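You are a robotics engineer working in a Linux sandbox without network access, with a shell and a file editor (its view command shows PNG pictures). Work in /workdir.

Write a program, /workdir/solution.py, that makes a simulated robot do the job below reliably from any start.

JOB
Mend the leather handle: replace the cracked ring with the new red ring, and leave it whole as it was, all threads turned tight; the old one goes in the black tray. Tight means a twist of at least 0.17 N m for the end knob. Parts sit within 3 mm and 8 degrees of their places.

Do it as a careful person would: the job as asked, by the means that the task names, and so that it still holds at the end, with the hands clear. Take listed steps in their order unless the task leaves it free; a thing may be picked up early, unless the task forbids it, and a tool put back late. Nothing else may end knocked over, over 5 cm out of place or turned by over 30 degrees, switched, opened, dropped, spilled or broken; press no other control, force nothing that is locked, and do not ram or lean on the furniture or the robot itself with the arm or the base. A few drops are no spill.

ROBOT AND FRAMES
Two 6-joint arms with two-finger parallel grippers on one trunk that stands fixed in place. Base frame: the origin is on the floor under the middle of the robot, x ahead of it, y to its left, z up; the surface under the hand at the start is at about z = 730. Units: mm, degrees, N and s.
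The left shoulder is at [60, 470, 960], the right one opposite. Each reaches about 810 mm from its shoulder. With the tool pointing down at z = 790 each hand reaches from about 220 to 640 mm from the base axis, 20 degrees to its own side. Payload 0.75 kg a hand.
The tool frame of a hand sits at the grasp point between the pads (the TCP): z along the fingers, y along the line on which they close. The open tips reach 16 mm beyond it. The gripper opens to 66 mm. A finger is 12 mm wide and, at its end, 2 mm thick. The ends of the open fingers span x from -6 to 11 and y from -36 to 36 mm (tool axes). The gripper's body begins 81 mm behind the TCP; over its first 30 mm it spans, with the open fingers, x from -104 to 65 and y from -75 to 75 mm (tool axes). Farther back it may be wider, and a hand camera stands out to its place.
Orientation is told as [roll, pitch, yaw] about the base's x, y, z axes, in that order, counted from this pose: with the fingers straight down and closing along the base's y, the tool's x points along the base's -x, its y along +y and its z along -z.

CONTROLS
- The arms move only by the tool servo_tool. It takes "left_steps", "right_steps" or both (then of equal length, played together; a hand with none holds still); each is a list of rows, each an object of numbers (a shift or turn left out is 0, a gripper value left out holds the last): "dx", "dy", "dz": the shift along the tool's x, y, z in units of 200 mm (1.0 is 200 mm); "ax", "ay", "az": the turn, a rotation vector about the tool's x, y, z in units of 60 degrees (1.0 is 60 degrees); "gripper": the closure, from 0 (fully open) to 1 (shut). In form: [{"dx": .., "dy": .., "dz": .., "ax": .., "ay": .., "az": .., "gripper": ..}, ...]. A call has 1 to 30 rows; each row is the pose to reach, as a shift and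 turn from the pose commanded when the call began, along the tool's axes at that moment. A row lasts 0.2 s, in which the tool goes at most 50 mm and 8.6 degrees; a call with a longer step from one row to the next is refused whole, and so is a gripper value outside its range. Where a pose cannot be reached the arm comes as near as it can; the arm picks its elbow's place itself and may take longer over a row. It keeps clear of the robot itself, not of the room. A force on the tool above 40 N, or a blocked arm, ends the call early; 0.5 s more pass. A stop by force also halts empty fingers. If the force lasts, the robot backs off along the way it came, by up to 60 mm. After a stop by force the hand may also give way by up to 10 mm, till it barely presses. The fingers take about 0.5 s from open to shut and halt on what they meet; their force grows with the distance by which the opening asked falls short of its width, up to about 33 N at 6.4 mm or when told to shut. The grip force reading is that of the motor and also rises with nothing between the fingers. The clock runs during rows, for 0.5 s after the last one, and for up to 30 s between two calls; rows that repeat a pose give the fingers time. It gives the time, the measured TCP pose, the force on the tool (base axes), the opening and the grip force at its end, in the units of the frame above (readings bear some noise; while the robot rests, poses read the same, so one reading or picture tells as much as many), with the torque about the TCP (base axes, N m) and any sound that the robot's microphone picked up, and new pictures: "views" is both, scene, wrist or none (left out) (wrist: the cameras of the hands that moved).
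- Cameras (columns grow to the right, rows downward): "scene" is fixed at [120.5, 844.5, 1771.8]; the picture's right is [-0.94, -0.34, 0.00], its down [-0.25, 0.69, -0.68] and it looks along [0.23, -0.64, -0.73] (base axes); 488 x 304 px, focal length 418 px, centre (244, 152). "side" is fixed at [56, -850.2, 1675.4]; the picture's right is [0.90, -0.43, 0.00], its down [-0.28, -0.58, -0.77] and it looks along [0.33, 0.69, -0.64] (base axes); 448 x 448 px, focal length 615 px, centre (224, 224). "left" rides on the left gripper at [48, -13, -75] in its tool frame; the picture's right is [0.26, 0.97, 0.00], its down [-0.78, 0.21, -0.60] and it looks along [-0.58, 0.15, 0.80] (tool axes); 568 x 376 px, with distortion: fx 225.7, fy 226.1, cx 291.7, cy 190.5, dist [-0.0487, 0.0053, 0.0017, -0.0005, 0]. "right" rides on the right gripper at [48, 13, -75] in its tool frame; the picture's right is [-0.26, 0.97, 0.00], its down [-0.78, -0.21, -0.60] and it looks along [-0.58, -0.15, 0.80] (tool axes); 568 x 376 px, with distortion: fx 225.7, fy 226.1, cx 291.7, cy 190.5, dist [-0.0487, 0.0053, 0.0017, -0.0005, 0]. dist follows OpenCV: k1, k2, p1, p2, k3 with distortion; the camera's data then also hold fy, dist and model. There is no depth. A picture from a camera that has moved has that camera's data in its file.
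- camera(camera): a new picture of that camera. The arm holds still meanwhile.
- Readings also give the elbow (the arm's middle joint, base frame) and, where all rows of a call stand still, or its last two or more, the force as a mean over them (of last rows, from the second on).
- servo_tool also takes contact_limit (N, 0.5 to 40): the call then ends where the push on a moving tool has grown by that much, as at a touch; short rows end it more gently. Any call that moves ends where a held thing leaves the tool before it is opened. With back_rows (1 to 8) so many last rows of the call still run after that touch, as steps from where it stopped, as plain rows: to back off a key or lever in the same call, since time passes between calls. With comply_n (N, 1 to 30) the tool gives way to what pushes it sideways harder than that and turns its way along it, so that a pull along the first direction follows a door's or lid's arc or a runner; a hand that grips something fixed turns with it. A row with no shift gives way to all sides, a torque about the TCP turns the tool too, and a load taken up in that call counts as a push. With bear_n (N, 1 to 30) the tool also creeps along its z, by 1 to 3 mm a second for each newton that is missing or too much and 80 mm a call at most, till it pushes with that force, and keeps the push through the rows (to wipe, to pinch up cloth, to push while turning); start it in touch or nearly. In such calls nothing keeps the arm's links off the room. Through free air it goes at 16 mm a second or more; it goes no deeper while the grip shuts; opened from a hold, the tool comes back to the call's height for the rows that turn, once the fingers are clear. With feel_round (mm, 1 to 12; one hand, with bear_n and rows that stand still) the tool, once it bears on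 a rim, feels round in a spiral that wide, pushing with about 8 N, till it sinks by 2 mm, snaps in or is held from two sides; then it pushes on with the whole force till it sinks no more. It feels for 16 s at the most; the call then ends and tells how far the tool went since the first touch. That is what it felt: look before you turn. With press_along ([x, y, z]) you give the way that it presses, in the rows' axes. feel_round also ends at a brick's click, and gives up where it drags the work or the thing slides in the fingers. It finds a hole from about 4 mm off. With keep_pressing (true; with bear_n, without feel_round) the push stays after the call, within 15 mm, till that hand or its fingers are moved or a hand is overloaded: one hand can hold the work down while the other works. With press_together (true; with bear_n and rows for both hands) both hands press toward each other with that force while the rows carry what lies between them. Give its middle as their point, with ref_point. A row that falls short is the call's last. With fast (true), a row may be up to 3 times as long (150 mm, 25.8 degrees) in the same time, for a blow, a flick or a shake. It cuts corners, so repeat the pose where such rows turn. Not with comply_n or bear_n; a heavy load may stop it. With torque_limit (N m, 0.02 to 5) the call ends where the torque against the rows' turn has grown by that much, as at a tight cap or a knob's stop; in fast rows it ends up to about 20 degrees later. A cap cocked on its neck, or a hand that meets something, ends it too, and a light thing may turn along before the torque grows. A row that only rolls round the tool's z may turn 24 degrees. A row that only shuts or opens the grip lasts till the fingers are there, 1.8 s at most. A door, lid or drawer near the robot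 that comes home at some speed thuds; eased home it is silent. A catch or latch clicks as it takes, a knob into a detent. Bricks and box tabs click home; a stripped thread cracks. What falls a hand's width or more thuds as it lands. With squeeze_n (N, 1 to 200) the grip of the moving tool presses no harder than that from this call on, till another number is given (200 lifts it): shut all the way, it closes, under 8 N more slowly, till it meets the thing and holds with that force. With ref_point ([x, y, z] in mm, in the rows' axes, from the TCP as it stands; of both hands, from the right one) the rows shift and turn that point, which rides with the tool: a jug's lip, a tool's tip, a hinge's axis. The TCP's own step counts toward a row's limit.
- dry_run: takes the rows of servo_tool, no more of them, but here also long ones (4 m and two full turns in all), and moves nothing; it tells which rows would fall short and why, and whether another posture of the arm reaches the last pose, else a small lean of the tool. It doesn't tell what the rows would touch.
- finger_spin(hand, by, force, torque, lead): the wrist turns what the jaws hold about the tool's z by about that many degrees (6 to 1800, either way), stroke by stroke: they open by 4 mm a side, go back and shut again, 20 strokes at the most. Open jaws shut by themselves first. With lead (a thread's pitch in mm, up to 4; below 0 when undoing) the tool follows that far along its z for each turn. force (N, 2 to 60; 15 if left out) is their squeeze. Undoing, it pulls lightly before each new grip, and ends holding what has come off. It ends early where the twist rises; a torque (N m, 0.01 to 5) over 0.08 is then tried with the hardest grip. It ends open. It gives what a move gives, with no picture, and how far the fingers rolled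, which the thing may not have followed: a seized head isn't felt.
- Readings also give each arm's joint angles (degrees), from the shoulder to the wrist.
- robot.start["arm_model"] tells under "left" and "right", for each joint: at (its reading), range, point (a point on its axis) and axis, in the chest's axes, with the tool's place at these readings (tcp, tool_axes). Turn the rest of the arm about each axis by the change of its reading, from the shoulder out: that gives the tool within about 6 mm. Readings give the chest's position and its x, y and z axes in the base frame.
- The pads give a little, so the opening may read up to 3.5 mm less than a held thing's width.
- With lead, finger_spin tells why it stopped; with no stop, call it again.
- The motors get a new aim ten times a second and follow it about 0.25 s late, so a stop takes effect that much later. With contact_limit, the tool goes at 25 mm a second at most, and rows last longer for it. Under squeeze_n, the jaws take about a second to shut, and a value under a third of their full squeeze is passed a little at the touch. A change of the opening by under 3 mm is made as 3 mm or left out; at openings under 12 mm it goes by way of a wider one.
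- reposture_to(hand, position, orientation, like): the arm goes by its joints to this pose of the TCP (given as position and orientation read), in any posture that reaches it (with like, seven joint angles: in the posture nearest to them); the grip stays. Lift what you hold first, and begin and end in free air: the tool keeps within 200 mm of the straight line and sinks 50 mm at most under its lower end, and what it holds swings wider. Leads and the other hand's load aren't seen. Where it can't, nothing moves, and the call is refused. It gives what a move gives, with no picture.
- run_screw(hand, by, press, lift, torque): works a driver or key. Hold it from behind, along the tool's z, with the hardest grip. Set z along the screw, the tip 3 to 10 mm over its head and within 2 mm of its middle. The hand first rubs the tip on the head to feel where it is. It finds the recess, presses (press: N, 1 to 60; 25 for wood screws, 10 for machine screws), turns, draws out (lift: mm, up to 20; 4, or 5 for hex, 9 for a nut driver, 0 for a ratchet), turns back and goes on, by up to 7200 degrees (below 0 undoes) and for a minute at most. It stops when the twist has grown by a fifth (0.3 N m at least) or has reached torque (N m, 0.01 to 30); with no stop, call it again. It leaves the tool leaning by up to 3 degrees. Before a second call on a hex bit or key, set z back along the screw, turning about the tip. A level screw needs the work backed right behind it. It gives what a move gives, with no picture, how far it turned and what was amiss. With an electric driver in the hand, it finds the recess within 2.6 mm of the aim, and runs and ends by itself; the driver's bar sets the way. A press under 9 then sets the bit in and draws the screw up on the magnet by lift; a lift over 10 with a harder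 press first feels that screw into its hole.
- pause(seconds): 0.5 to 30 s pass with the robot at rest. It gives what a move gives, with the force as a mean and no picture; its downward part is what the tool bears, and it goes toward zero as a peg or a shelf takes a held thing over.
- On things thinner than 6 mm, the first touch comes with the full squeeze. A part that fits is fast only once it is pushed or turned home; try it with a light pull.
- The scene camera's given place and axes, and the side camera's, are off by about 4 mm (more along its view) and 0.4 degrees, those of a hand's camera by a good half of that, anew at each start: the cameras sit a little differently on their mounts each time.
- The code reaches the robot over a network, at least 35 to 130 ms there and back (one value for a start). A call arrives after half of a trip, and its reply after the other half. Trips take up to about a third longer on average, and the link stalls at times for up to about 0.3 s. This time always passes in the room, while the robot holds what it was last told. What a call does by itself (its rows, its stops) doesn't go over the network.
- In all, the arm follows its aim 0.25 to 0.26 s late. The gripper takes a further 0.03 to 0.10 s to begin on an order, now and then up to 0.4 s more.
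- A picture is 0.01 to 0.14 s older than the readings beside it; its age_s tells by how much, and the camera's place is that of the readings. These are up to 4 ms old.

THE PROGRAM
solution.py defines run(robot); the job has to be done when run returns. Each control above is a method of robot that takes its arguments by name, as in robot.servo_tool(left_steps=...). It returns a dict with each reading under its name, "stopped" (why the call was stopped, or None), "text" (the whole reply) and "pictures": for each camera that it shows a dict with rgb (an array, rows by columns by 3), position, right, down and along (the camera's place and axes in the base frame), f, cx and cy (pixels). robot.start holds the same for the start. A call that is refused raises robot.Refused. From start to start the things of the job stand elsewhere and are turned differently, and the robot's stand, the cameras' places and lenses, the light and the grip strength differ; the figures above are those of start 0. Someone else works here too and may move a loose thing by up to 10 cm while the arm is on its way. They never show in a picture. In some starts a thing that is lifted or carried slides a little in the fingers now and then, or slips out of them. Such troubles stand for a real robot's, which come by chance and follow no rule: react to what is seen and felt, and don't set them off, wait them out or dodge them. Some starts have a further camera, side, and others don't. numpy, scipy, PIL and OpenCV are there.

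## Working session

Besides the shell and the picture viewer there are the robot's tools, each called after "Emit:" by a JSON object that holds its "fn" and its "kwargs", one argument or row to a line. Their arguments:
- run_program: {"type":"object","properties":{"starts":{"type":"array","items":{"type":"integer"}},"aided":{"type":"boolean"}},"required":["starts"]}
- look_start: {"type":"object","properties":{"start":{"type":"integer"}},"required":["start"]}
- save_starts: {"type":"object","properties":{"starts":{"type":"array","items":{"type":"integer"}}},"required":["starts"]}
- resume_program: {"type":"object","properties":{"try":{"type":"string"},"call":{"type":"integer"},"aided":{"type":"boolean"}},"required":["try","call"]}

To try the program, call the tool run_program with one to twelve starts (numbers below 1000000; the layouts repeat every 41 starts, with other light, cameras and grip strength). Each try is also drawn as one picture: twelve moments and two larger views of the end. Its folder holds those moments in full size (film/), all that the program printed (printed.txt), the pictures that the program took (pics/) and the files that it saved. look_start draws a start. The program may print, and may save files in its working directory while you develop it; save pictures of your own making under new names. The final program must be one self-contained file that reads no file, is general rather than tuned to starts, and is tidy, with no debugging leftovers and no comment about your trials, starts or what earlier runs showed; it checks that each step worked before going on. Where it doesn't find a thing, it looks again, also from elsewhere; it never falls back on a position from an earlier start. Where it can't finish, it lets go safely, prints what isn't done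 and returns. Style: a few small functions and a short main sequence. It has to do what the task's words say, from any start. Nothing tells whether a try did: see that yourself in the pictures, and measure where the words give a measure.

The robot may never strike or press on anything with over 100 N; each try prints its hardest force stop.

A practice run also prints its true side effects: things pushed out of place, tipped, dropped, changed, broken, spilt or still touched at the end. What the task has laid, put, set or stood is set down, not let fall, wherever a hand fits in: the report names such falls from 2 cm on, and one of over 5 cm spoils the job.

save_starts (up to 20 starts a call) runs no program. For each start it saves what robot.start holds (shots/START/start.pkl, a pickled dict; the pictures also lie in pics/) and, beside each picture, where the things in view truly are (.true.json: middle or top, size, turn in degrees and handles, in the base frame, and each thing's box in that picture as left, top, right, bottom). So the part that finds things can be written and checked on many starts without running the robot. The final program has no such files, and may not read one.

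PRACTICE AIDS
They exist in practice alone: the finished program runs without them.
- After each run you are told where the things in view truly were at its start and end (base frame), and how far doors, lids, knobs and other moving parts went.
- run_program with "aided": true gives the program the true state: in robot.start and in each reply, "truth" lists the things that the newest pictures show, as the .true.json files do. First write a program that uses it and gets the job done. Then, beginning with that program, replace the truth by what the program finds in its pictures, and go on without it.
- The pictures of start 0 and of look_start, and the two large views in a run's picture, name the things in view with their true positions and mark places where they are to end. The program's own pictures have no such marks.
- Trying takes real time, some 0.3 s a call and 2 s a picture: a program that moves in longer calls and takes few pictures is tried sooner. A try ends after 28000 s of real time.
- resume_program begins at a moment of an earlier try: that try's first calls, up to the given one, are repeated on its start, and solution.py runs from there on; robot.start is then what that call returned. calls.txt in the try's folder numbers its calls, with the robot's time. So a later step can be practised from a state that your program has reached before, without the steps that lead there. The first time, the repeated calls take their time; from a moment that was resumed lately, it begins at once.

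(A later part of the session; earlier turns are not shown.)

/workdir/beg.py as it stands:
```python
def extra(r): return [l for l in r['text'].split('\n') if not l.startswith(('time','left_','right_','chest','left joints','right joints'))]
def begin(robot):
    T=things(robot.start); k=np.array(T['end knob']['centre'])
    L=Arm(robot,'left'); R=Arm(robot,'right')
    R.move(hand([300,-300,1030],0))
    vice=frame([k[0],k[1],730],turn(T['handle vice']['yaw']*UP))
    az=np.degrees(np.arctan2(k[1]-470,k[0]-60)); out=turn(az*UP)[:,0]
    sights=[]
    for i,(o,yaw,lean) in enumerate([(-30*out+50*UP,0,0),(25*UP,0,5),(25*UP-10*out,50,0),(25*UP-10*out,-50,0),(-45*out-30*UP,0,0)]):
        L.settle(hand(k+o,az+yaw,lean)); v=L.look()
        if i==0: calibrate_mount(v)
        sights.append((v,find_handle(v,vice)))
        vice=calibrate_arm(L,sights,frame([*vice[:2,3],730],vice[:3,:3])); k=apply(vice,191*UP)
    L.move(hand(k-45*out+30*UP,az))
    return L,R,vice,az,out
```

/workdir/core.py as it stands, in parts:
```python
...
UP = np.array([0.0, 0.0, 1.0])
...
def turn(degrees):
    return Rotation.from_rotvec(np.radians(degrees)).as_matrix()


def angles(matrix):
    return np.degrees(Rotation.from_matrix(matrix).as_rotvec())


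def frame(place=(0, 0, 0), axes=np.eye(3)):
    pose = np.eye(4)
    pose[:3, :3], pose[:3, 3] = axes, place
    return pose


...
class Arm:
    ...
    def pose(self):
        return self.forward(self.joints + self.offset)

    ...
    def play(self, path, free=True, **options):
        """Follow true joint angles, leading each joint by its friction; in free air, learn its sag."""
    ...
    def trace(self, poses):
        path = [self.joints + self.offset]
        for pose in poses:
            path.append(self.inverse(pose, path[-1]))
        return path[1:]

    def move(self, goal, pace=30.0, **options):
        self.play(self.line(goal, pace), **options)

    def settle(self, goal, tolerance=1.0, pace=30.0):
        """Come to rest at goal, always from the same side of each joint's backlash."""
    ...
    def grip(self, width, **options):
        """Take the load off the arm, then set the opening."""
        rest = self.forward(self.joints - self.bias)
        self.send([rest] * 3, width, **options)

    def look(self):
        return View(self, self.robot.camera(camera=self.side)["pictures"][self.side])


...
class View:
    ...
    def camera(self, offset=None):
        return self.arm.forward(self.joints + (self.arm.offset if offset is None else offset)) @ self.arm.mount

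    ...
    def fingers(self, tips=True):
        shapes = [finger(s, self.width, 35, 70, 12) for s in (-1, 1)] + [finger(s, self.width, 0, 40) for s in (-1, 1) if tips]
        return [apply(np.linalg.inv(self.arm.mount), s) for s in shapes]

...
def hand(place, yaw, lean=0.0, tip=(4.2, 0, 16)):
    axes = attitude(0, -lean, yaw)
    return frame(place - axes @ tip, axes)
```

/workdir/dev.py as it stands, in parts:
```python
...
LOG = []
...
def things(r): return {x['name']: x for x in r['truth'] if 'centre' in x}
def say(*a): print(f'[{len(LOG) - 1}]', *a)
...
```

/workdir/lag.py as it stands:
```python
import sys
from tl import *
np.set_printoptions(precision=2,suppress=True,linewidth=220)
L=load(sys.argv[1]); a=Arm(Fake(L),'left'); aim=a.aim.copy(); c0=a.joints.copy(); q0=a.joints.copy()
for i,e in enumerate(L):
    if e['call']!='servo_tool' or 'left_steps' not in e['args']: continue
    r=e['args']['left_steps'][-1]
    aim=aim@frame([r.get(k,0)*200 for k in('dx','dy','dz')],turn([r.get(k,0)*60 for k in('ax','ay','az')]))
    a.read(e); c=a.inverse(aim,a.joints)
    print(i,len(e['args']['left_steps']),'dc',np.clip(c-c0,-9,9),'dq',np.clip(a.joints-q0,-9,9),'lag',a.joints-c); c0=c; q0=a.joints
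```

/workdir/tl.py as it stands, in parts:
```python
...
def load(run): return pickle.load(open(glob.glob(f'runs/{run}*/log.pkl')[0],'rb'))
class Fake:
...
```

View /workdir/v/a.png

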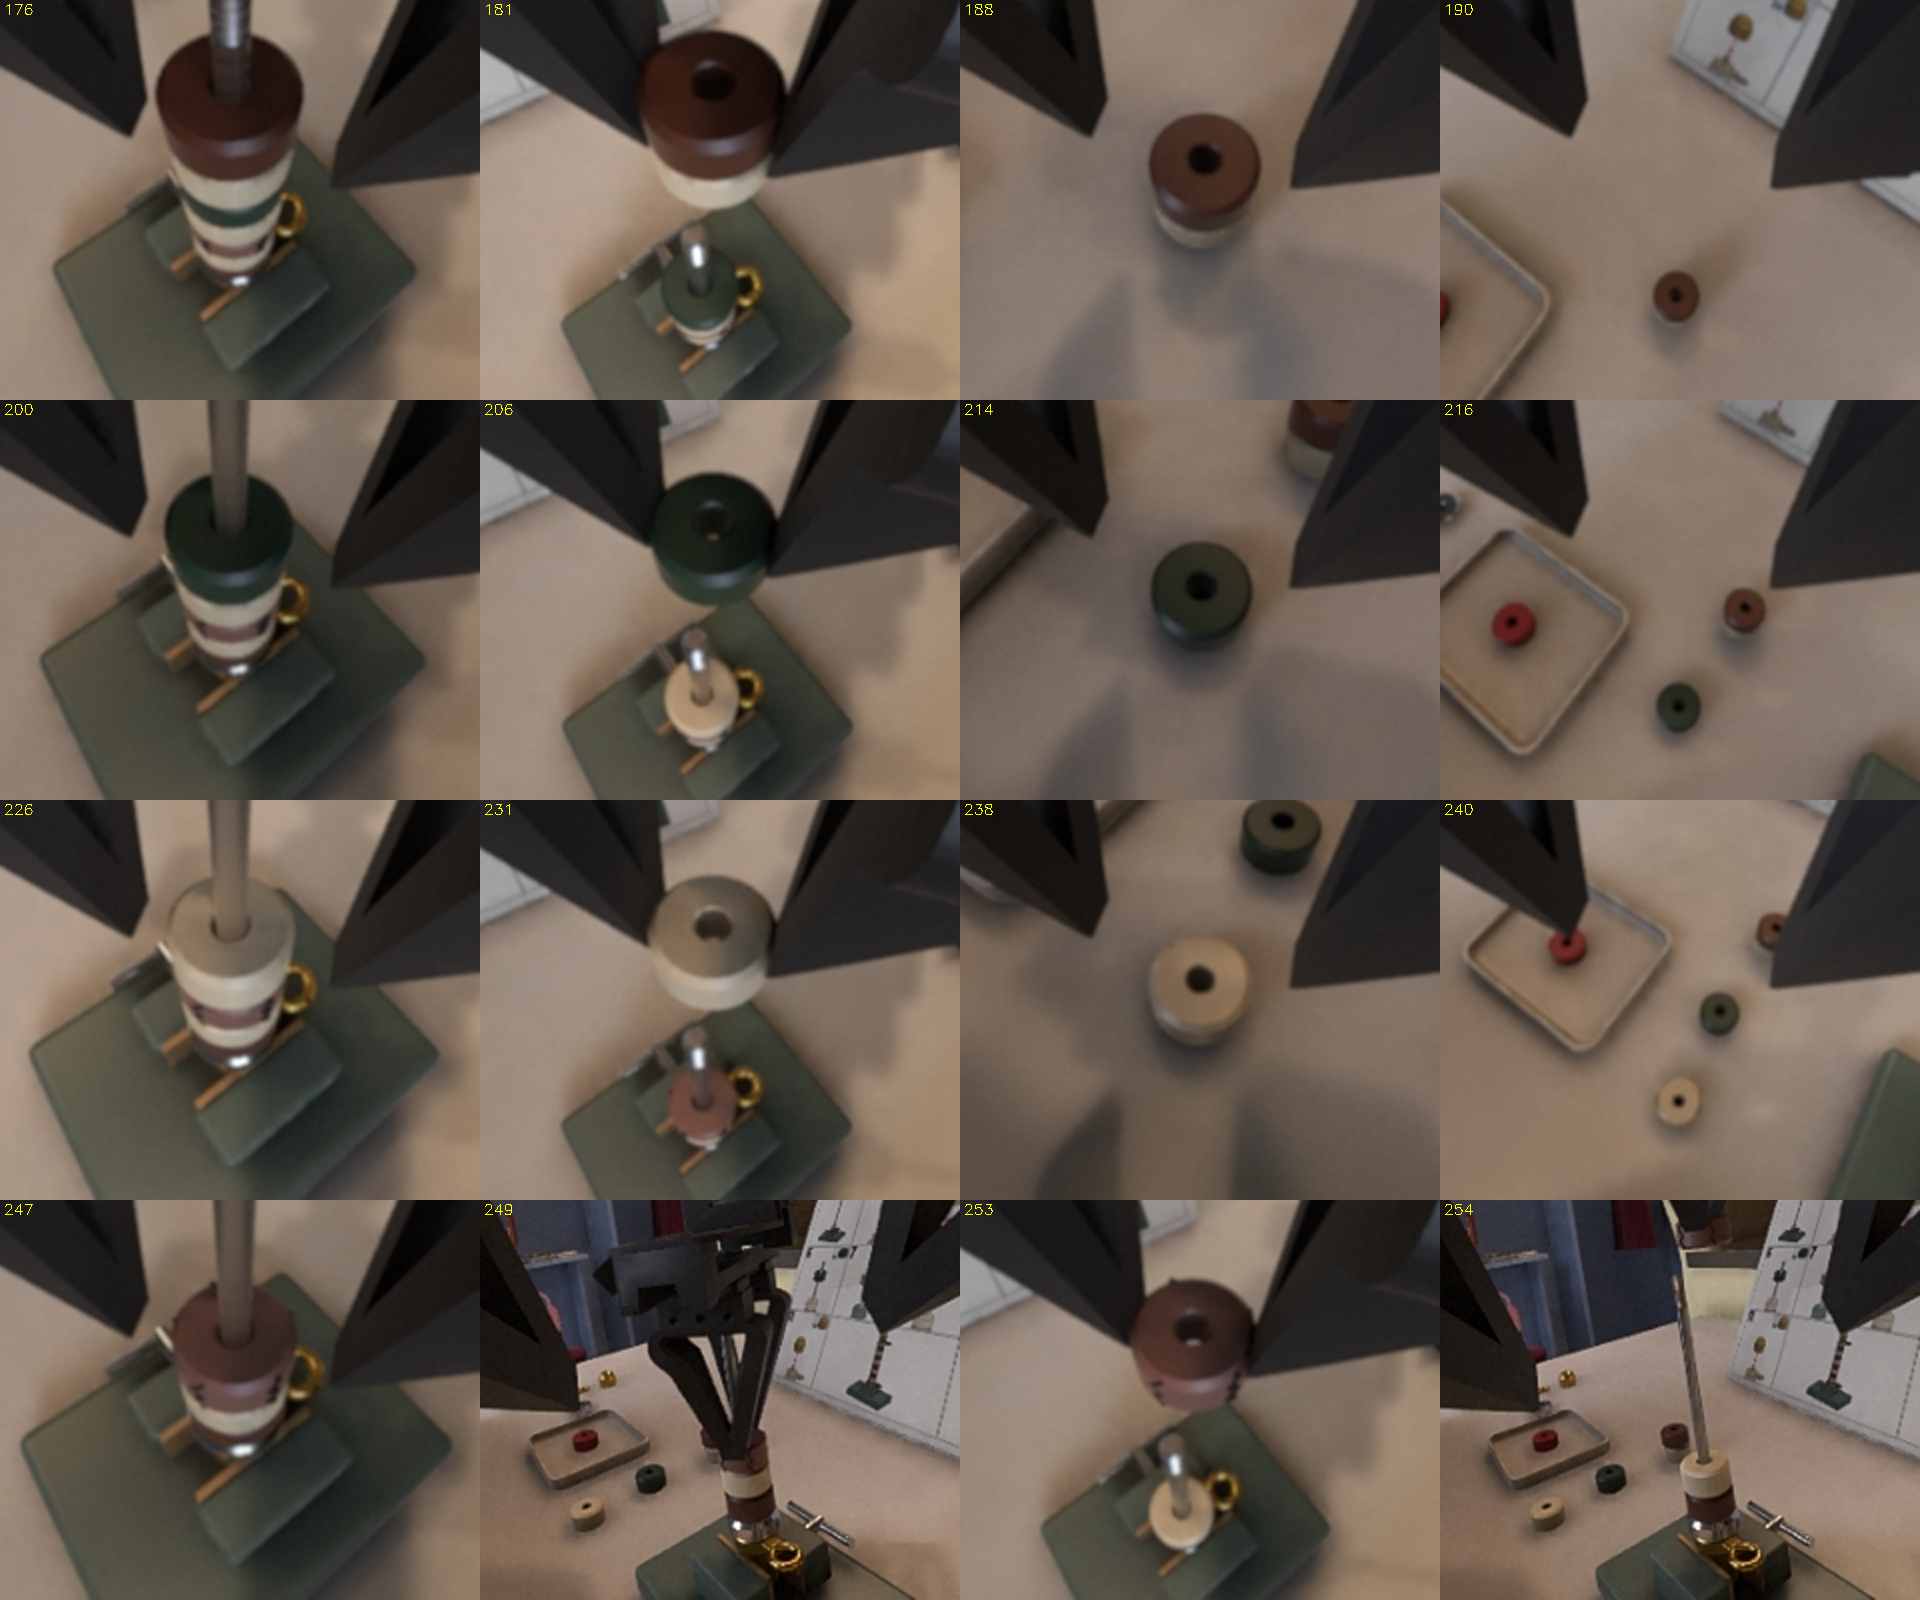

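```bash
cd /workdir && cat > e8.py <<'E'
PAD=(3.8,0,16)
def spin(L,b,pose,a0,a1,z0,z1,rate=7.5,**o):
    L.play(L.trace([frame(b+(z0+(z1-z0)*s)*UP,turn((a0+(a1-a0)*s)*UP))@frame(-b)@pose for s in np.linspace(0,1,int(abs(a1-a0)/rate)+2)[1:]]),**o)
def main(robot):
    L,R,vice,az,out=begin(robot); b=vice[:3,3]
    azr=np.degrees(np.arctan2(b[1]+470,b[0]-60)); outr=turn(azr*UP)[:,0]
    L.move(hand(b+240*UP-120*out,az))
    R.move(hand(b-50*outr+130*UP,azr,55)); R.settle(hand(b-25*outr+125*UP,azr,58)); R.look()
    R.move(hand(b-150*outr+200*UP,azr,50))
    L.grip(36); g=hand(b+184*UP,az,tip=PAD); H=60
    L.move(hand(b+215*UP,az-H,tip=PAD))
    L.settle(hand(b+184*UP,az-H,tip=PAD),1.2); L.grip(14); say(L.width,L.reply['left_finger_force'])
    ang=lambda:round(angles(L.pose[:3,:3]@g[:3,:3].T)[2],1)
    def st():
        R.look(); T=things(LOG[-1]); print('   ',[(n,T[n]['yaw']) for n in('end knob','strap lug','handle vice') if n in T])
    def steps(A):
        o=[]
        for a0,a1 in zip(A,A[1:]):
            spin(L,b,g,a0,a1,0,0,free=False); o.append(f"{a1}:{ang()}/{L.reply['left_ft_torque'][2]}{extra(L.reply) or ''}")
        say(*o); st()
    st(); steps([-60,-58,-56,-54,-50,-45,-40,-30,-20,0,60])
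    spin(L,b,g,60,-90,0,0,free=False,torque_limit=0.08); say(ang(),L.reply['left_ft_torque'],extra(L.reply)); st()
    a=int(ang()); steps([a,0,-20,-30,-40,-45,-50,-53,-56,-59,-62,-65]); steps([-65,-68,-71,-75,-80]); steps([-80,-85,-90,-100,-110])
    L.grip(36); L.move(frame(40*UP)@L.pose)
E
cat core.py beg.py e8.py dev.py | sed 's/^    print("offsets.*//' > solution.py
```

```text
(no output)
```

Emit:
{"fn": "run_program", "kwargs": {
  "starts": [13,20],
  "aided": true
}}

```text
start 13: the program ran to its end; ended at 44 s after 21 calls; force stops 0; side effects: none; picture: runs/010_start13/film.png
truly, at the start (base frame, mm): handle vice middle [360.0, 105.0, 825.0], turned -90.0 degrees; brown ring middle [359.0, 105.0, 801.0], turned -90.0 degrees; cream ring middle [359.0, 105.0, 815.0], turned -90.0 degrees; red ring middle [347.0, 381.0, 741.0], turned -90.0 degrees; cream ring middle [359.0, 105.0, 843.0], turned -90.0 degrees; green ring middle [359.0, 105.0, 857.0], turned -90.0 degrees; cream ring middle [359.0, 105.0, 871.0], turned -90.0 degrees; brown ring middle [359.0, 105.0, 885.0], turned -90.0 degrees; ferrule middle [359.0, 105.0, 897.0], turned -90.0 degrees; strap lug middle [359.0, 94.0, 906.0], turned -90.0 degrees; end knob middle [359.0, 105.0, 921.0], turned -90.0 degrees; cracked ring middle [359.0, 105.0, 829.0], turned -90.0 degrees; black tray top [360.0, -165.0, 734.0], turned -90.0 degrees; black tray middle [360.0, -165.0, 737.0], turned -90.0 degrees; spares tray middle [347.0, 381.0, 737.0], turned -90.0 degrees
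truly, at the end (base frame, mm): handle vice middle [360.0, 105.0, 825.0], turned -90.0 degrees; brown ring middle [359.0, 105.0, 801.0], turned -90.0 degrees; cream ring middle [359.0, 105.0, 815.0], turned -90.0 degrees; red ring middle [347.0, 381.0, 741.0], turned -90.0 degrees; cream ring middle [359.0, 105.0, 843.0], turned -90.0 degrees; green ring middle [359.0, 105.0, 857.0], turned -90.0 degrees; cream ring middle [359.0, 105.0, 871.0], turned -90.0 degrees; brown ring middle [359.0, 105.0, 885.0], turned -90.0 degrees; ferrule middle [359.0, 105.0, 897.0], turned -90.0 degrees; strap lug middle [359.0, 94.0, 906.0], turned -90.0 degrees; end knob middle [359.0, 105.0, 921.0], turned -90.0 degrees; cracked ring middle [359.0, 105.0, 829.0], turned -90.0 degrees; black tray top [360.0, -165.0, 734.0], turned -90.0 degrees; black tray middle [360.0, -165.0, 737.0], turned -90.0 degrees; spares tray middle [347.0, 381.0, 737.0], turned -90.0 degrees; leaflet middle [661.0, 156.0, 863.0], turned -96.0 degrees
mount [-3.61  0.87  3.36]
Traceback (most recent call last):
  File "solution.py", line 352, in run
    try: main(Spy(robot))
         ~~~~^^^^^^^^^^^^
  File "solution.py", line 312, in main
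    R.move(hand(b-50*outr+130*UP,azr,55)); R.settle(hand(b-25*outr+125*UP,azr,58)); R.look()
                                           ~~~~~~~~^^^^^^^^^^^^^^^^^^^^^^^^^^^^^^^
  File "solution.py", line 139, in settle
    self.play(path + [target - SINKING * k for k in (1, 1, 0.6, 0.3, 0.12, 0)])
    ~~~~~~~~~^^^^^^^^^^^^^^^^^^^^^^^^^^^^^^^^^^^^^^^^^^^^^^^^^^^^^^^^^^^^^^^^^^
  File "solution.py", line 114, in play
    self.send(aims, **options)
    ~~~~~~~~~^^^^^^^^^^^^^^^^^
  File "solution.py", line 101, in send
    self.read(self.robot.servo_tool(**{self.side + "_steps": rows}, **options))
              ~~~~~~~~~~~~~~~~~~~~~^^^^^^^^^^^^^^^^^^^^^^^^^^^^^^^^^^^^^^^^^^^
  File "solution.py", line 339, in call
    r = getattr(s.r, name)(**kw)
Refused: row 2 steps farther than a row can; nothing moved

start 20: the program ran to its end; ended at 45 s after 22 calls; force stops 0; side effects: none; picture: runs/010_start20/film.png
truly, at the start (base frame, mm): handle vice middle [401.0, 120.0, 825.0], turned -93.0 degrees; brown ring middle [400.0, 120.0, 801.0], turned -93.0 degrees; cream ring middle [400.0, 120.0, 815.0], turned -93.0 degrees; red ring middle [327.0, 380.0, 741.0], turned -95.0 degrees; cream ring middle [400.0, 120.0, 843.0], turned -93.0 degrees; green ring middle [400.0, 120.0, 857.0], turned -93.0 degrees; cream ring middle [400.0, 120.0, 871.0], turned -93.0 degrees; brown ring middle [400.0, 120.0, 885.0], turned -93.0 degrees; ferrule middle [400.0, 120.0, 897.0], turned -93.0 degrees; strap lug middle [399.0, 109.0, 906.0], turned -93.0 degrees; end knob middle [400.0, 120.0, 921.0], turned -93.0 degrees; cracked ring middle [400.0, 120.0, 829.0], turned -93.0 degrees; black tray top [379.0, -198.0, 734.0], turned -111.0 degrees;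 black tray middle [379.0, -198.0, 737.0], turned -111.0 degrees; spares tray middle [327.0, 380.0, 737.0], turned -95.0 degrees
truly, at the end (base frame, mm): handle vice middle [401.0, 120.0, 825.0], turned -93.0 degrees; brown ring middle [400.0, 120.0, 801.0], turned -93.0 degrees; cream ring middle [400.0, 120.0, 815.0], turned -93.0 degrees; red ring middle [327.0, 380.0, 741.0], turned -95.0 degrees; cream ring middle [400.0, 120.0, 843.0], turned -93.0 degrees; green ring middle [400.0, 120.0, 857.0], turned -93.0 degrees; cream ring middle [400.0, 120.0, 871.0], turned -93.0 degrees; brown ring middle [400.0, 120.0, 885.0], turned -93.0 degrees; ferrule middle [400.0, 120.0, 897.0], turned -93.0 degrees; strap lug middle [399.0, 109.0, 906.0], turned -93.0 degrees; end knob middle [400.0, 120.0, 921.0], turned -93.0 degrees; cracked ring middle [400.0, 120.0, 829.0], turned -93.0 degrees; black tray top [379.0, -198.0, 734.0], turned -111.0 degrees; black tray middle [379.0, -198.0, 737.0], turned -111.0 degrees; leaflet middle [663.0, 78.0, 863.0], turned -86.0 degrees; spares tray middle [327.0, 380.0, 737.0], turned -95.0 degrees
mount [-4.03 -1.32  2.53]
Traceback (most recent call last):
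  File "solution.py", line 352, in run
    try: main(Spy(robot))
         ~~~~^^^^^^^^^^^^
  File "solution.py", line 312, in main
    R.move(hand(b-50*outr+130*UP,azr,55)); R.settle(hand(b-25*outr+125*UP,azr,58)); R.look()
                                           ~~~~~~~~^^^^^^^^^^^^^^^^^^^^^^^^^^^^^^^
  File "solution.py", line 139, in settle
    self.play(path + [target - SINKING * k for k in (1, 1, 0.6, 0.3, 0.12, 0)])
    ~~~~~~~~~^^^^^^^^^^^^^^^^^^^^^^^^^^^^^^^^^^^^^^^^^^^^^^^^^^^^^^^^^^^^^^^^^^
  File "solution.py", line 114, in play
    self.send(aims, **options)
    ~~~~~~~~~^^^^^^^^^^^^^^^^^
  File "solution.py", line 101, in send
    self.read(self.robot.servo_tool(**{self.side + "_steps": rows}, **options))
              ~~~~~~~~~~~~~~~~~~~~~^^^^^^^^^^^^^^^^^^^^^^^^^^^^^^^^^^^^^^^^^^^
  File "solution.py", line 339, in call
    r = getattr(s.r, name)(**kw)
Refused: row 1 steps farther than a row can; nothing moved
```

```bash
cd /workdir && mkdir -p old && cp core.py tl.py dev.py old/ && mv ba.py base.py e[2-7].py fing.py fit[01].py t[1-8].py kin.py summ.py lag.py old/ && cat > p1.py <<'E'
"""Mend the stacked leather handle: swap the cracked ring for the red one and close it up again."""
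import cv2
import numpy as np
from numpy.linalg import inv, norm
from scipy.ndimage import gaussian_filter1d
from scipy.optimize import least_squares


class Trouble(Exception):
    """A step could not be done."""


class Slipped(Trouble):
    """The held part has left the fingers."""


# ---------------------------------------------------------------- geometry (mm, degrees)

AHEAD, LEFT, UP = np.eye(3)


def turn(vector):
    return cv2.Rodrigues(np.radians(vector))[0]


def angles(matrix):
    return np.degrees(cv2.Rodrigues(np.array(matrix[:3, :3]))[0].ravel())


def frame(place=(0, 0, 0), axes=np.eye(3)):
    pose = np.eye(4)
    pose[:3, :3], pose[:3, 3] = axes, place
    return pose


def posed(place, yaw=0.0, lean=0.0):
    """A pose that faces along yaw, with its top leaning back."""
    return frame(place, turn(yaw * UP) @ turn(-lean * LEFT))


def raised(pose, height):
    return frame(height * UP) @ pose


def apply(pose, points):
    return np.asarray(points) @ pose[:3, :3].T + pose[:3, 3]


def heading(vector):
    return np.degrees(np.arctan2(vector[1], vector[0]))


def tilt(pose):
    return np.degrees(np.arccos(np.clip(pose[2, 2], -1, 1)))


def wrap(angle):
    return (angle + 180) % 360 - 180


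def squared(axes):
    left, _, right = np.linalg.svd(np.transpose(axes))
    return left @ right


def steps(a, b, shift, swing):
    """How many steps of at most that shift and swing lie between two poses."""
    return max(norm((b - a)[:3, 3]) / shift, norm(angles(b @ inv(a))) / swing)


def between(a, b, share):
    return frame(a[:3, 3] + share * (b - a)[:3, 3], turn(share * angles(b @ inv(a))) @ a[:3, :3])


def ease(count):
    return (1 - np.cos(np.linspace(0, np.pi, int(1.5 * count) + 3)[1:])) / 2


# ---------------------------------------------------------------- arms

JOINTS = [0, 1, 3, 4, 5, 6]
TIPS = frame((3.8, 0, 16), np.diag([-1.0, 1, -1]))  # hand frame in the tool frame: between the tips, z up the fingers
FRICTION = np.array([0.22, 0.72, 0.42, 0.13, 0.03, 0.2])  # how far a moving joint trails its command
RUN_UP = np.array([0.45, 0.3, 0.4, -0.8, -0.7, 0.6])  # joint travel that takes up the backlash


class Arm:
    """One arm. Its poses are those of the hand frame, corrected by the calibrated joint offsets."""

    def __init__(self, robot, side):
        self.robot, self.side, self.load = robot, side, None
        model, shot = robot.start["arm_model"][side], robot.start["pictures"][side]
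        chest = frame(robot.start["chest position"], squared(robot.start["chest axes"]))
        self.home = np.array(model["at"])[JOINTS]
        self.points = apply(chest, model["point"])[JOINTS]
        self.axes = [axis / norm(axis) for axis in (model["axis"] @ chest[:3, :3].T)[JOINTS]]
        self.hand = chest @ frame(model["tcp"], squared(model["tool_axes"])) @ TIPS
        self.offset, self.sag = np.zeros(6), np.zeros(6)
        self.read(robot.start)
        self.aim = self.pose
        self.mount = inv(self.aim) @ frame(shot["position"], squared([shot["right"], shot["down"], shot["along"]]))

    def chain(self, joints):
        pose, points, axes = np.eye(4), [], []
        for point, axis, angle in zip(self.points, self.axes, joints - self.home):
            spin = turn(axis * angle)
            pose = pose @ frame(point - spin @ point, spin)
            points.append(apply(pose, point))
            axes.append(pose[:3, :3] @ axis)
        return pose @ self.hand, np.array(points), np.array(axes)

    def forward(self, joints):
        return self.chain(joints)[0]

    def inverse(self, goal, joints):
        for _ in range(25):
            pose, points, axes = self.chain(joints)
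            miss = np.r_[(goal - pose)[:3, 3], 3 * angles(goal @ inv(pose))]
            if np.abs(miss).max() < 0.01:
                return joints
            slope = np.c_[np.radians(np.cross(axes, pose[:3, 3] - points)), 3 * axes]
            step = np.linalg.solve(slope @ slope.T + 1e-3 * np.eye(6), slope @ miss)
            joints = joints + step * min(1, 20 / np.abs(step).max())
        raise Trouble(f"the {self.side} arm cannot reach {goal[:3, 3].round()}")

    def bearing(self, place):
        return heading(place - self.points[1])

    def reaches(self, pose):
        """Whether the pose keeps elbow and wrist well away from straight and from their stops."""
        bearing = self.bearing(pose[:3, 3])
        if not 200 < norm(apply(pose, (3.8, 0, 216)) - self.points[1]) < 582:
            return False
        try:
            joints = self.inverse(pose, np.array([-bearing, 30, 90, 0, 60, wrap(heading(pose[:3, 0]) - bearing)]))
        except Trouble:
            return False
        return joints[1] < 65 and abs(joints[3]) < 75 and 16 < joints[4] < 118 and abs(joints[5]) < 160

    def read(self, reply):
        self.reply, self.stopped = reply, reply.get("stopped")
        self.width, self.push = reply[self.side + "_width"], reply[self.side + "_contact_force"][2]
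        roll, pitch, yaw = reply[self.side + "_orientation"]
        tool = posed(reply[self.side + "_position"], yaw, -pitch) @ frame(axes=turn(roll * AHEAD) @ TIPS[:3, :3])
        self.joints = self.inverse(tool @ TIPS, np.array(reply[self.side + "_joint angles"])[JOINTS])

    @property
    def pose(self):
        return self.forward(self.joints + self.offset)

    def send(self, aims, width=None, **options):
        """Command the poses row by row, until they are through or a call is stopped."""
        rows, swing = [], 25 if options.get("fast") else 8.4
        for a, b in zip([self.aim] + aims, aims):
            rows += [between(a, b, share) for share in np.linspace(0, 1, int(steps(a, b, 48, swing)) + 2)[1:]]
        for first in range(0, len(rows), 30):
            call, back = [], TIPS @ inv(self.aim)
            for aim in rows[first:first + 30]:
                step = back @ aim @ inv(TIPS)
                values = [*step[:3, 3] / 200, *angles(step) / 60] + ([] if width is None else [1 - width / 66])
                call.append(dict(zip(("dx", "dy", "dz", "ax", "ay", "az", "gripper"), np.round(values, 7).tolist())))
            self.read(self.robot.servo_tool(**{self.side + "_steps": call}, **options))
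            self.aim = self.forward(self.joints) if self.stopped else aim
            if "out of reach" in self.reply["text"]:
                self.aim = self.forward(self.joints - self.sag)
                raise Trouble(f"the {self.side} arm fell short of its goal")
            if self.load and self.width < 2 * self.load.radius - 7:
                self.load = None
                raise Slipped("a part slipped out of the fingers")
            if self.stopped:
                return

    def play(self, path, free=True, **options):
        """Follow joint angles, leading each joint by its friction. In free air, learn how the joints sag."""
        start, way, aims = self.pose, 0, []
        for last, joints in zip([self.joints + self.offset] + path, path):
            way = np.clip(0.6 * way + (joints - last) / 0.05, -1, 1)
            command = joints - self.offset - self.sag + FRICTION * way
            aims.append(self.forward(command))
        self.send(aims, **options)
        if free and not self.stopped:
            lag = self.joints - command
            sag = np.where(np.abs(way) == 1, lag + FRICTION * way, np.clip(self.sag, lag - FRICTION, lag + FRICTION))
            self.sag += (sag - self.sag) * min(0.9, 0.45 + steps(start, self.pose, 200, 90))

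    def trace(self, poses):
        path = [self.joints + self.offset]
        for pose in poses:
            path.append(self.inverse(pose, path[-1]))
        return path[1:]

    def line(self, goal, pace):
        start = self.pose
        return self.trace([between(start, goal, share) for share in ease(steps(start, goal, pace, 8))])

    def move(self, goal, pace=40.0, **options):
        self.play(self.line(goal, pace), **options)

    def settle(self, goal, tolerance=1.5, pace=30.0, **options):
        """Come to rest at the goal, always from the same side of each joint's backlash."""
        *path, target = self.line(goal, pace)
        path = [joints - RUN_UP * (i + 1) / len(path) for i, joints in enumerate(path)]
        for _ in range(6):
            self.play(path + [target - RUN_UP * share for share in (1, 0.55, 0.2, 0)], **options)
            if norm((self.pose - goal)[:3, 3] * (1, 1, 0.7)) < tolerance or self.push > 9:
                return
            path, tolerance = [target - RUN_UP], tolerance * 1.1

    def grip(self, width):
        """Take any strain off the arm and set the opening."""
        self.load = None
        self.send([self.forward(self.joints - self.sag)] * 2, width)

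    def look(self):
        return View(self, self.robot.camera(camera=self.side)["pictures"][self.side])
E
cat > dev.py <<'E'


# ---- development wrapper ----
import pickle, sys, traceback, time
np.set_printoptions(precision=1, suppress=True, linewidth=200)
LOG = []
class Spy:
    def __init__(s, robot): s.r = robot; s.start = robot.start; s.Refused = robot.Refused; s.f = open('log.pkl', 'wb'); s.keep(dict(robot.start, call='start', where=''))
    def keep(s, e): LOG.append(e); pickle.dump(e, s.f); s.f.flush()
    def __getattr__(s, name):
        def call(**kw):
            r = getattr(s.r, name)(**kw)
            f = sys._getframe(1); w = []; st = {}
            while f and f.f_code.co_name != 'run':
                w.append(f.f_code.co_name); a = f.f_locals.get('self')
                if isinstance(a, Arm) and 'side' not in st: st.update(side=a.side, offset=np.copy(a.offset), mount=a.mount.copy(), sag=a.sag.copy(), joints=a.joints.copy(), width=a.width, load=a.load and a.load.name, aim=a.aim.copy())
                if f.f_code.co_name == 'play' and 'path' in f.f_locals: st['goal'] = f.f_locals['path'][-1]
                p = f.f_locals.get('part')
                if p is not None and 'part' not in st and hasattr(p, 'name'): st['part'] = {k: np.copy(v) if isinstance(v, np.ndarray) else v for k, v in vars(p).items() if k in ('name', 'pose', 'held', 'seat')}
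                if hasattr(a, 'vice') and a.vice is not None: st['vice'] = a.vice.copy()
                f = f.f_back
            s.keep(dict(r, call=name, args=kw, where='<'.join(w), wall=time.time(), cpu=time.process_time(), **st)); return r
        return call
def things(r): return {x['name']: x for x in r.get('truth', []) if 'centre' in x}
def extra(r): return [l for l in r['text'].split('\n') if not l.startswith(('time','left_','right_','chest','left joints','right joints'))]
def say(*a): print(f'[{len(LOG) - 1}]', *a)
def note(*a): print(f'[{len(LOG) - 1}]', *a, file=open('notes.txt', 'a'))
_main = globals().get('main') or run
def run(robot):
    try: _main(Spy(robot))
    except Exception: print(traceback.format_exc()[-900:])
E
cat > e8.py <<'E'
def spin(L,b,pose,a0,a1,rate=7.5,**o):
    L.play(L.trace([posed(b,a)@frame(-b)@pose for a in np.linspace(a0,a1,int(abs(a1-a0)/rate)+2)[1:]]),**o)
def main(robot):
    L=Arm(robot,'left'); R=Arm(robot,'right')
    L.offset=np.array([0,.7,-.84,-1.06,2.29,-.13]); b=np.array([355.8,107.5,730.1]); az=L.bearing(b); azr=R.bearing(b)
    R.move(posed(b+200*UP,azr,50)@frame((0,0,0))@np.eye(4)-frame(150*turn(azr*UP)[:,0],np.zeros((3,3)))+np.diag([0,0,0,1]))
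    g=posed(b+184*UP,az); H=60
    L.settle(posed(b+215*UP,az-H),width=36)
    L.settle(posed(b+184*UP,az-H),1.2); L.grip(12); say(L.width,L.reply['left_finger_force'])
    ang=lambda:round(angles(L.pose@inv(g))[2],1)
    def st():
        T=things(robot.camera(camera='right')); print('   ',[(n,T[n]['yaw']) for n in('end knob','strap lug','handle vice') if n in T])
    def steps(A):
        o=[]
        for a0,a1 in zip(A,A[1:]):
            spin(L,b,g,a0,a1,free=False); o.append(f"{a1}:{ang()}/{L.reply['left_ft_torque'][2]}{extra(L.reply) or ''}")
        say(*o); st()
    st(); steps([-60,-58,-56,-54,-50,-45,-40,-30,-20,0,60])
    spin(L,b,g,60,-90,free=False,torque_limit=0.08); say(ang(),L.reply['left_ft_torque'],extra(L.reply),L.stopped); st()
    a=int(ang()); steps([a,0,-20,-30,-40,-45,-50,-53,-56,-59,-62,-65]); steps([-65,-68,-71,-75,-80]); steps([-80,-85,-90,-100,-110]); steps([-110,-130,-150])
    L.grip(36); L.move(raised(L.pose,40))
E
python3 - <<'E'
import pickle,glob,numpy as np
from tl import *
L=load('009'); a=Arm(Fake(L),'left'); e=L[81]; a.read(e); a.offset=e['offset']; print(a.offset, a.pose[:3,3]-[-2.73,-2.18,205.59])
E
cat p1.py e8.py dev.py > solution.py
```

```text
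[ 0.   0.7 -0.8 -1.1  2.3 -0.1] [355.8 107.5 730.1]
```

Emit:
{"fn": "run_program", "kwargs": {
  "starts": [13],
  "aided": true
}}

```text
start 13: the program ran to its end; ended at 52 s after 46 calls; force stops 0; side effects: none; picture: runs/011_start13/film.png
truly, at the start (base frame, mm): handle vice middle [360.0, 105.0, 825.0], turned -90.0 degrees; brown ring middle [359.0, 105.0, 801.0], turned -90.0 degrees; cream ring middle [359.0, 105.0, 815.0], turned -90.0 degrees; red ring middle [347.0, 381.0, 741.0], turned -90.0 degrees; cream ring middle [359.0, 105.0, 843.0], turned -90.0 degrees; green ring middle [359.0, 105.0, 857.0], turned -90.0 degrees; cream ring middle [359.0, 105.0, 871.0], turned -90.0 degrees; brown ring middle [359.0, 105.0, 885.0], turned -90.0 degrees; ferrule middle [359.0, 105.0, 897.0], turned -90.0 degrees; strap lug middle [359.0, 94.0, 906.0], turned -90.0 degrees; end knob middle [359.0, 105.0, 921.0], turned -90.0 degrees; cracked ring middle [359.0, 105.0, 829.0], turned -90.0 degrees; black tray top [360.0, -165.0, 734.0], turned -90.0 degrees; black tray middle [360.0, -165.0, 737.0], turned -90.0 degrees; spares tray middle [347.0, 381.0, 737.0], turned -90.0 degrees
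truly, at the end (base frame, mm): handle vice middle [360.0, 105.0, 825.0], turned -90.0 degrees; brown ring middle [359.0, 105.0, 801.0], turned -90.0 degrees; cream ring middle [359.0, 105.0, 815.0], turned -90.0 degrees; red ring middle [347.0, 381.0, 741.0], turned -90.0 degrees; cream ring middle [359.0, 105.0, 843.0], turned -90.0 degrees; green ring middle [359.0, 105.0, 857.0], turned -90.0 degrees; cream ring middle [359.0, 105.0, 871.0], turned -90.0 degrees; brown ring middle [359.0, 105.0, 885.0], turned -90.0 degrees; ferrule middle [359.0, 105.0, 897.0], turned -91.0 degrees; strap lug middle [359.0, 95.0, 906.0], turned -91.0 degrees; end knob middle [359.0, 105.0, 921.0], turned -99.0 degrees; cracked ring middle [359.0, 105.0, 829.0], turned -90.0 degrees; black tray top [360.0, -165.0, 734.0], turned -90.0 degrees; black tray middle [360.0, -165.0, 737.0], turned -90.0 degrees; leaflet middle [661.0, 156.0, 863.0], turned -96.0 degrees; spares tray middle [347.0, 381.0, 737.0], turned -90.0 degrees
[5] 21.9 32.8
    [('end knob', -90.0), ('strap lug', -90.0), ('handle vice', -90.0)]
[16] -58:-58.3/-0.14 -56:-56.4/-0.14 -54:-54.5/-0.13 -50:-50.2/-0.04 -45:-45.4/-0.12 -40:-40.4/-0.15 -30:-30.5/-0.08 -20:-20.6/-0.05 0:-0.4/-0.04 60:59.4/-0.06
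    [('end knob', 30.0), ('strap lug', -89.0), ('handle vice', -90.0)]
[18] -49.4 [0.12, 0.13, -0.14] ['stopped in row 16 (left hand): the torque grew by the amount asked; the commanded pose is now the measured one'] stopped in row 16 (left hand): the torque grew by the amount asked; the commanded pose is now the measured one
    [('end knob', -73.0), ('strap lug', -89.0), ('handle vice', -90.0)]
[30] 0:0.0/-0.1 -20:-19.2/0.02 -30:-29.1/0.07 -40:-38.9/0.07 -45:-44.3/0.12 -50:-49.1/0.09 -53:-52.1/0.08 -56:-55.2/0.09 -59:-58.1/0.1 -62:-61.2/0.15 -65:-64.2/0.17
    [('end knob', -81.0), ('strap lug', -90.0), ('handle vice', -90.0)]
[35] -68:-67.1/0.24 -71:-70.1/0.18 -75:-73.8/0.27 -80:-78.7/0.35
    [('end knob', -93.0), ('strap lug', -91.0), ('handle vice', -90.0)]
[40] -85:-83.8/0.37 -90:-88.5/0.44 -100:-98.9/0.32 -110:-108.8/0.16
    [('end knob', -99.0), ('strap lug', -91.0), ('handle vice', -90.0)]
[43] -130:-128.7/0.39 -150:-149.0/0.14
    [('end knob', -99.0), ('strap lug', -91.0), ('handle vice', -90.0)]
```

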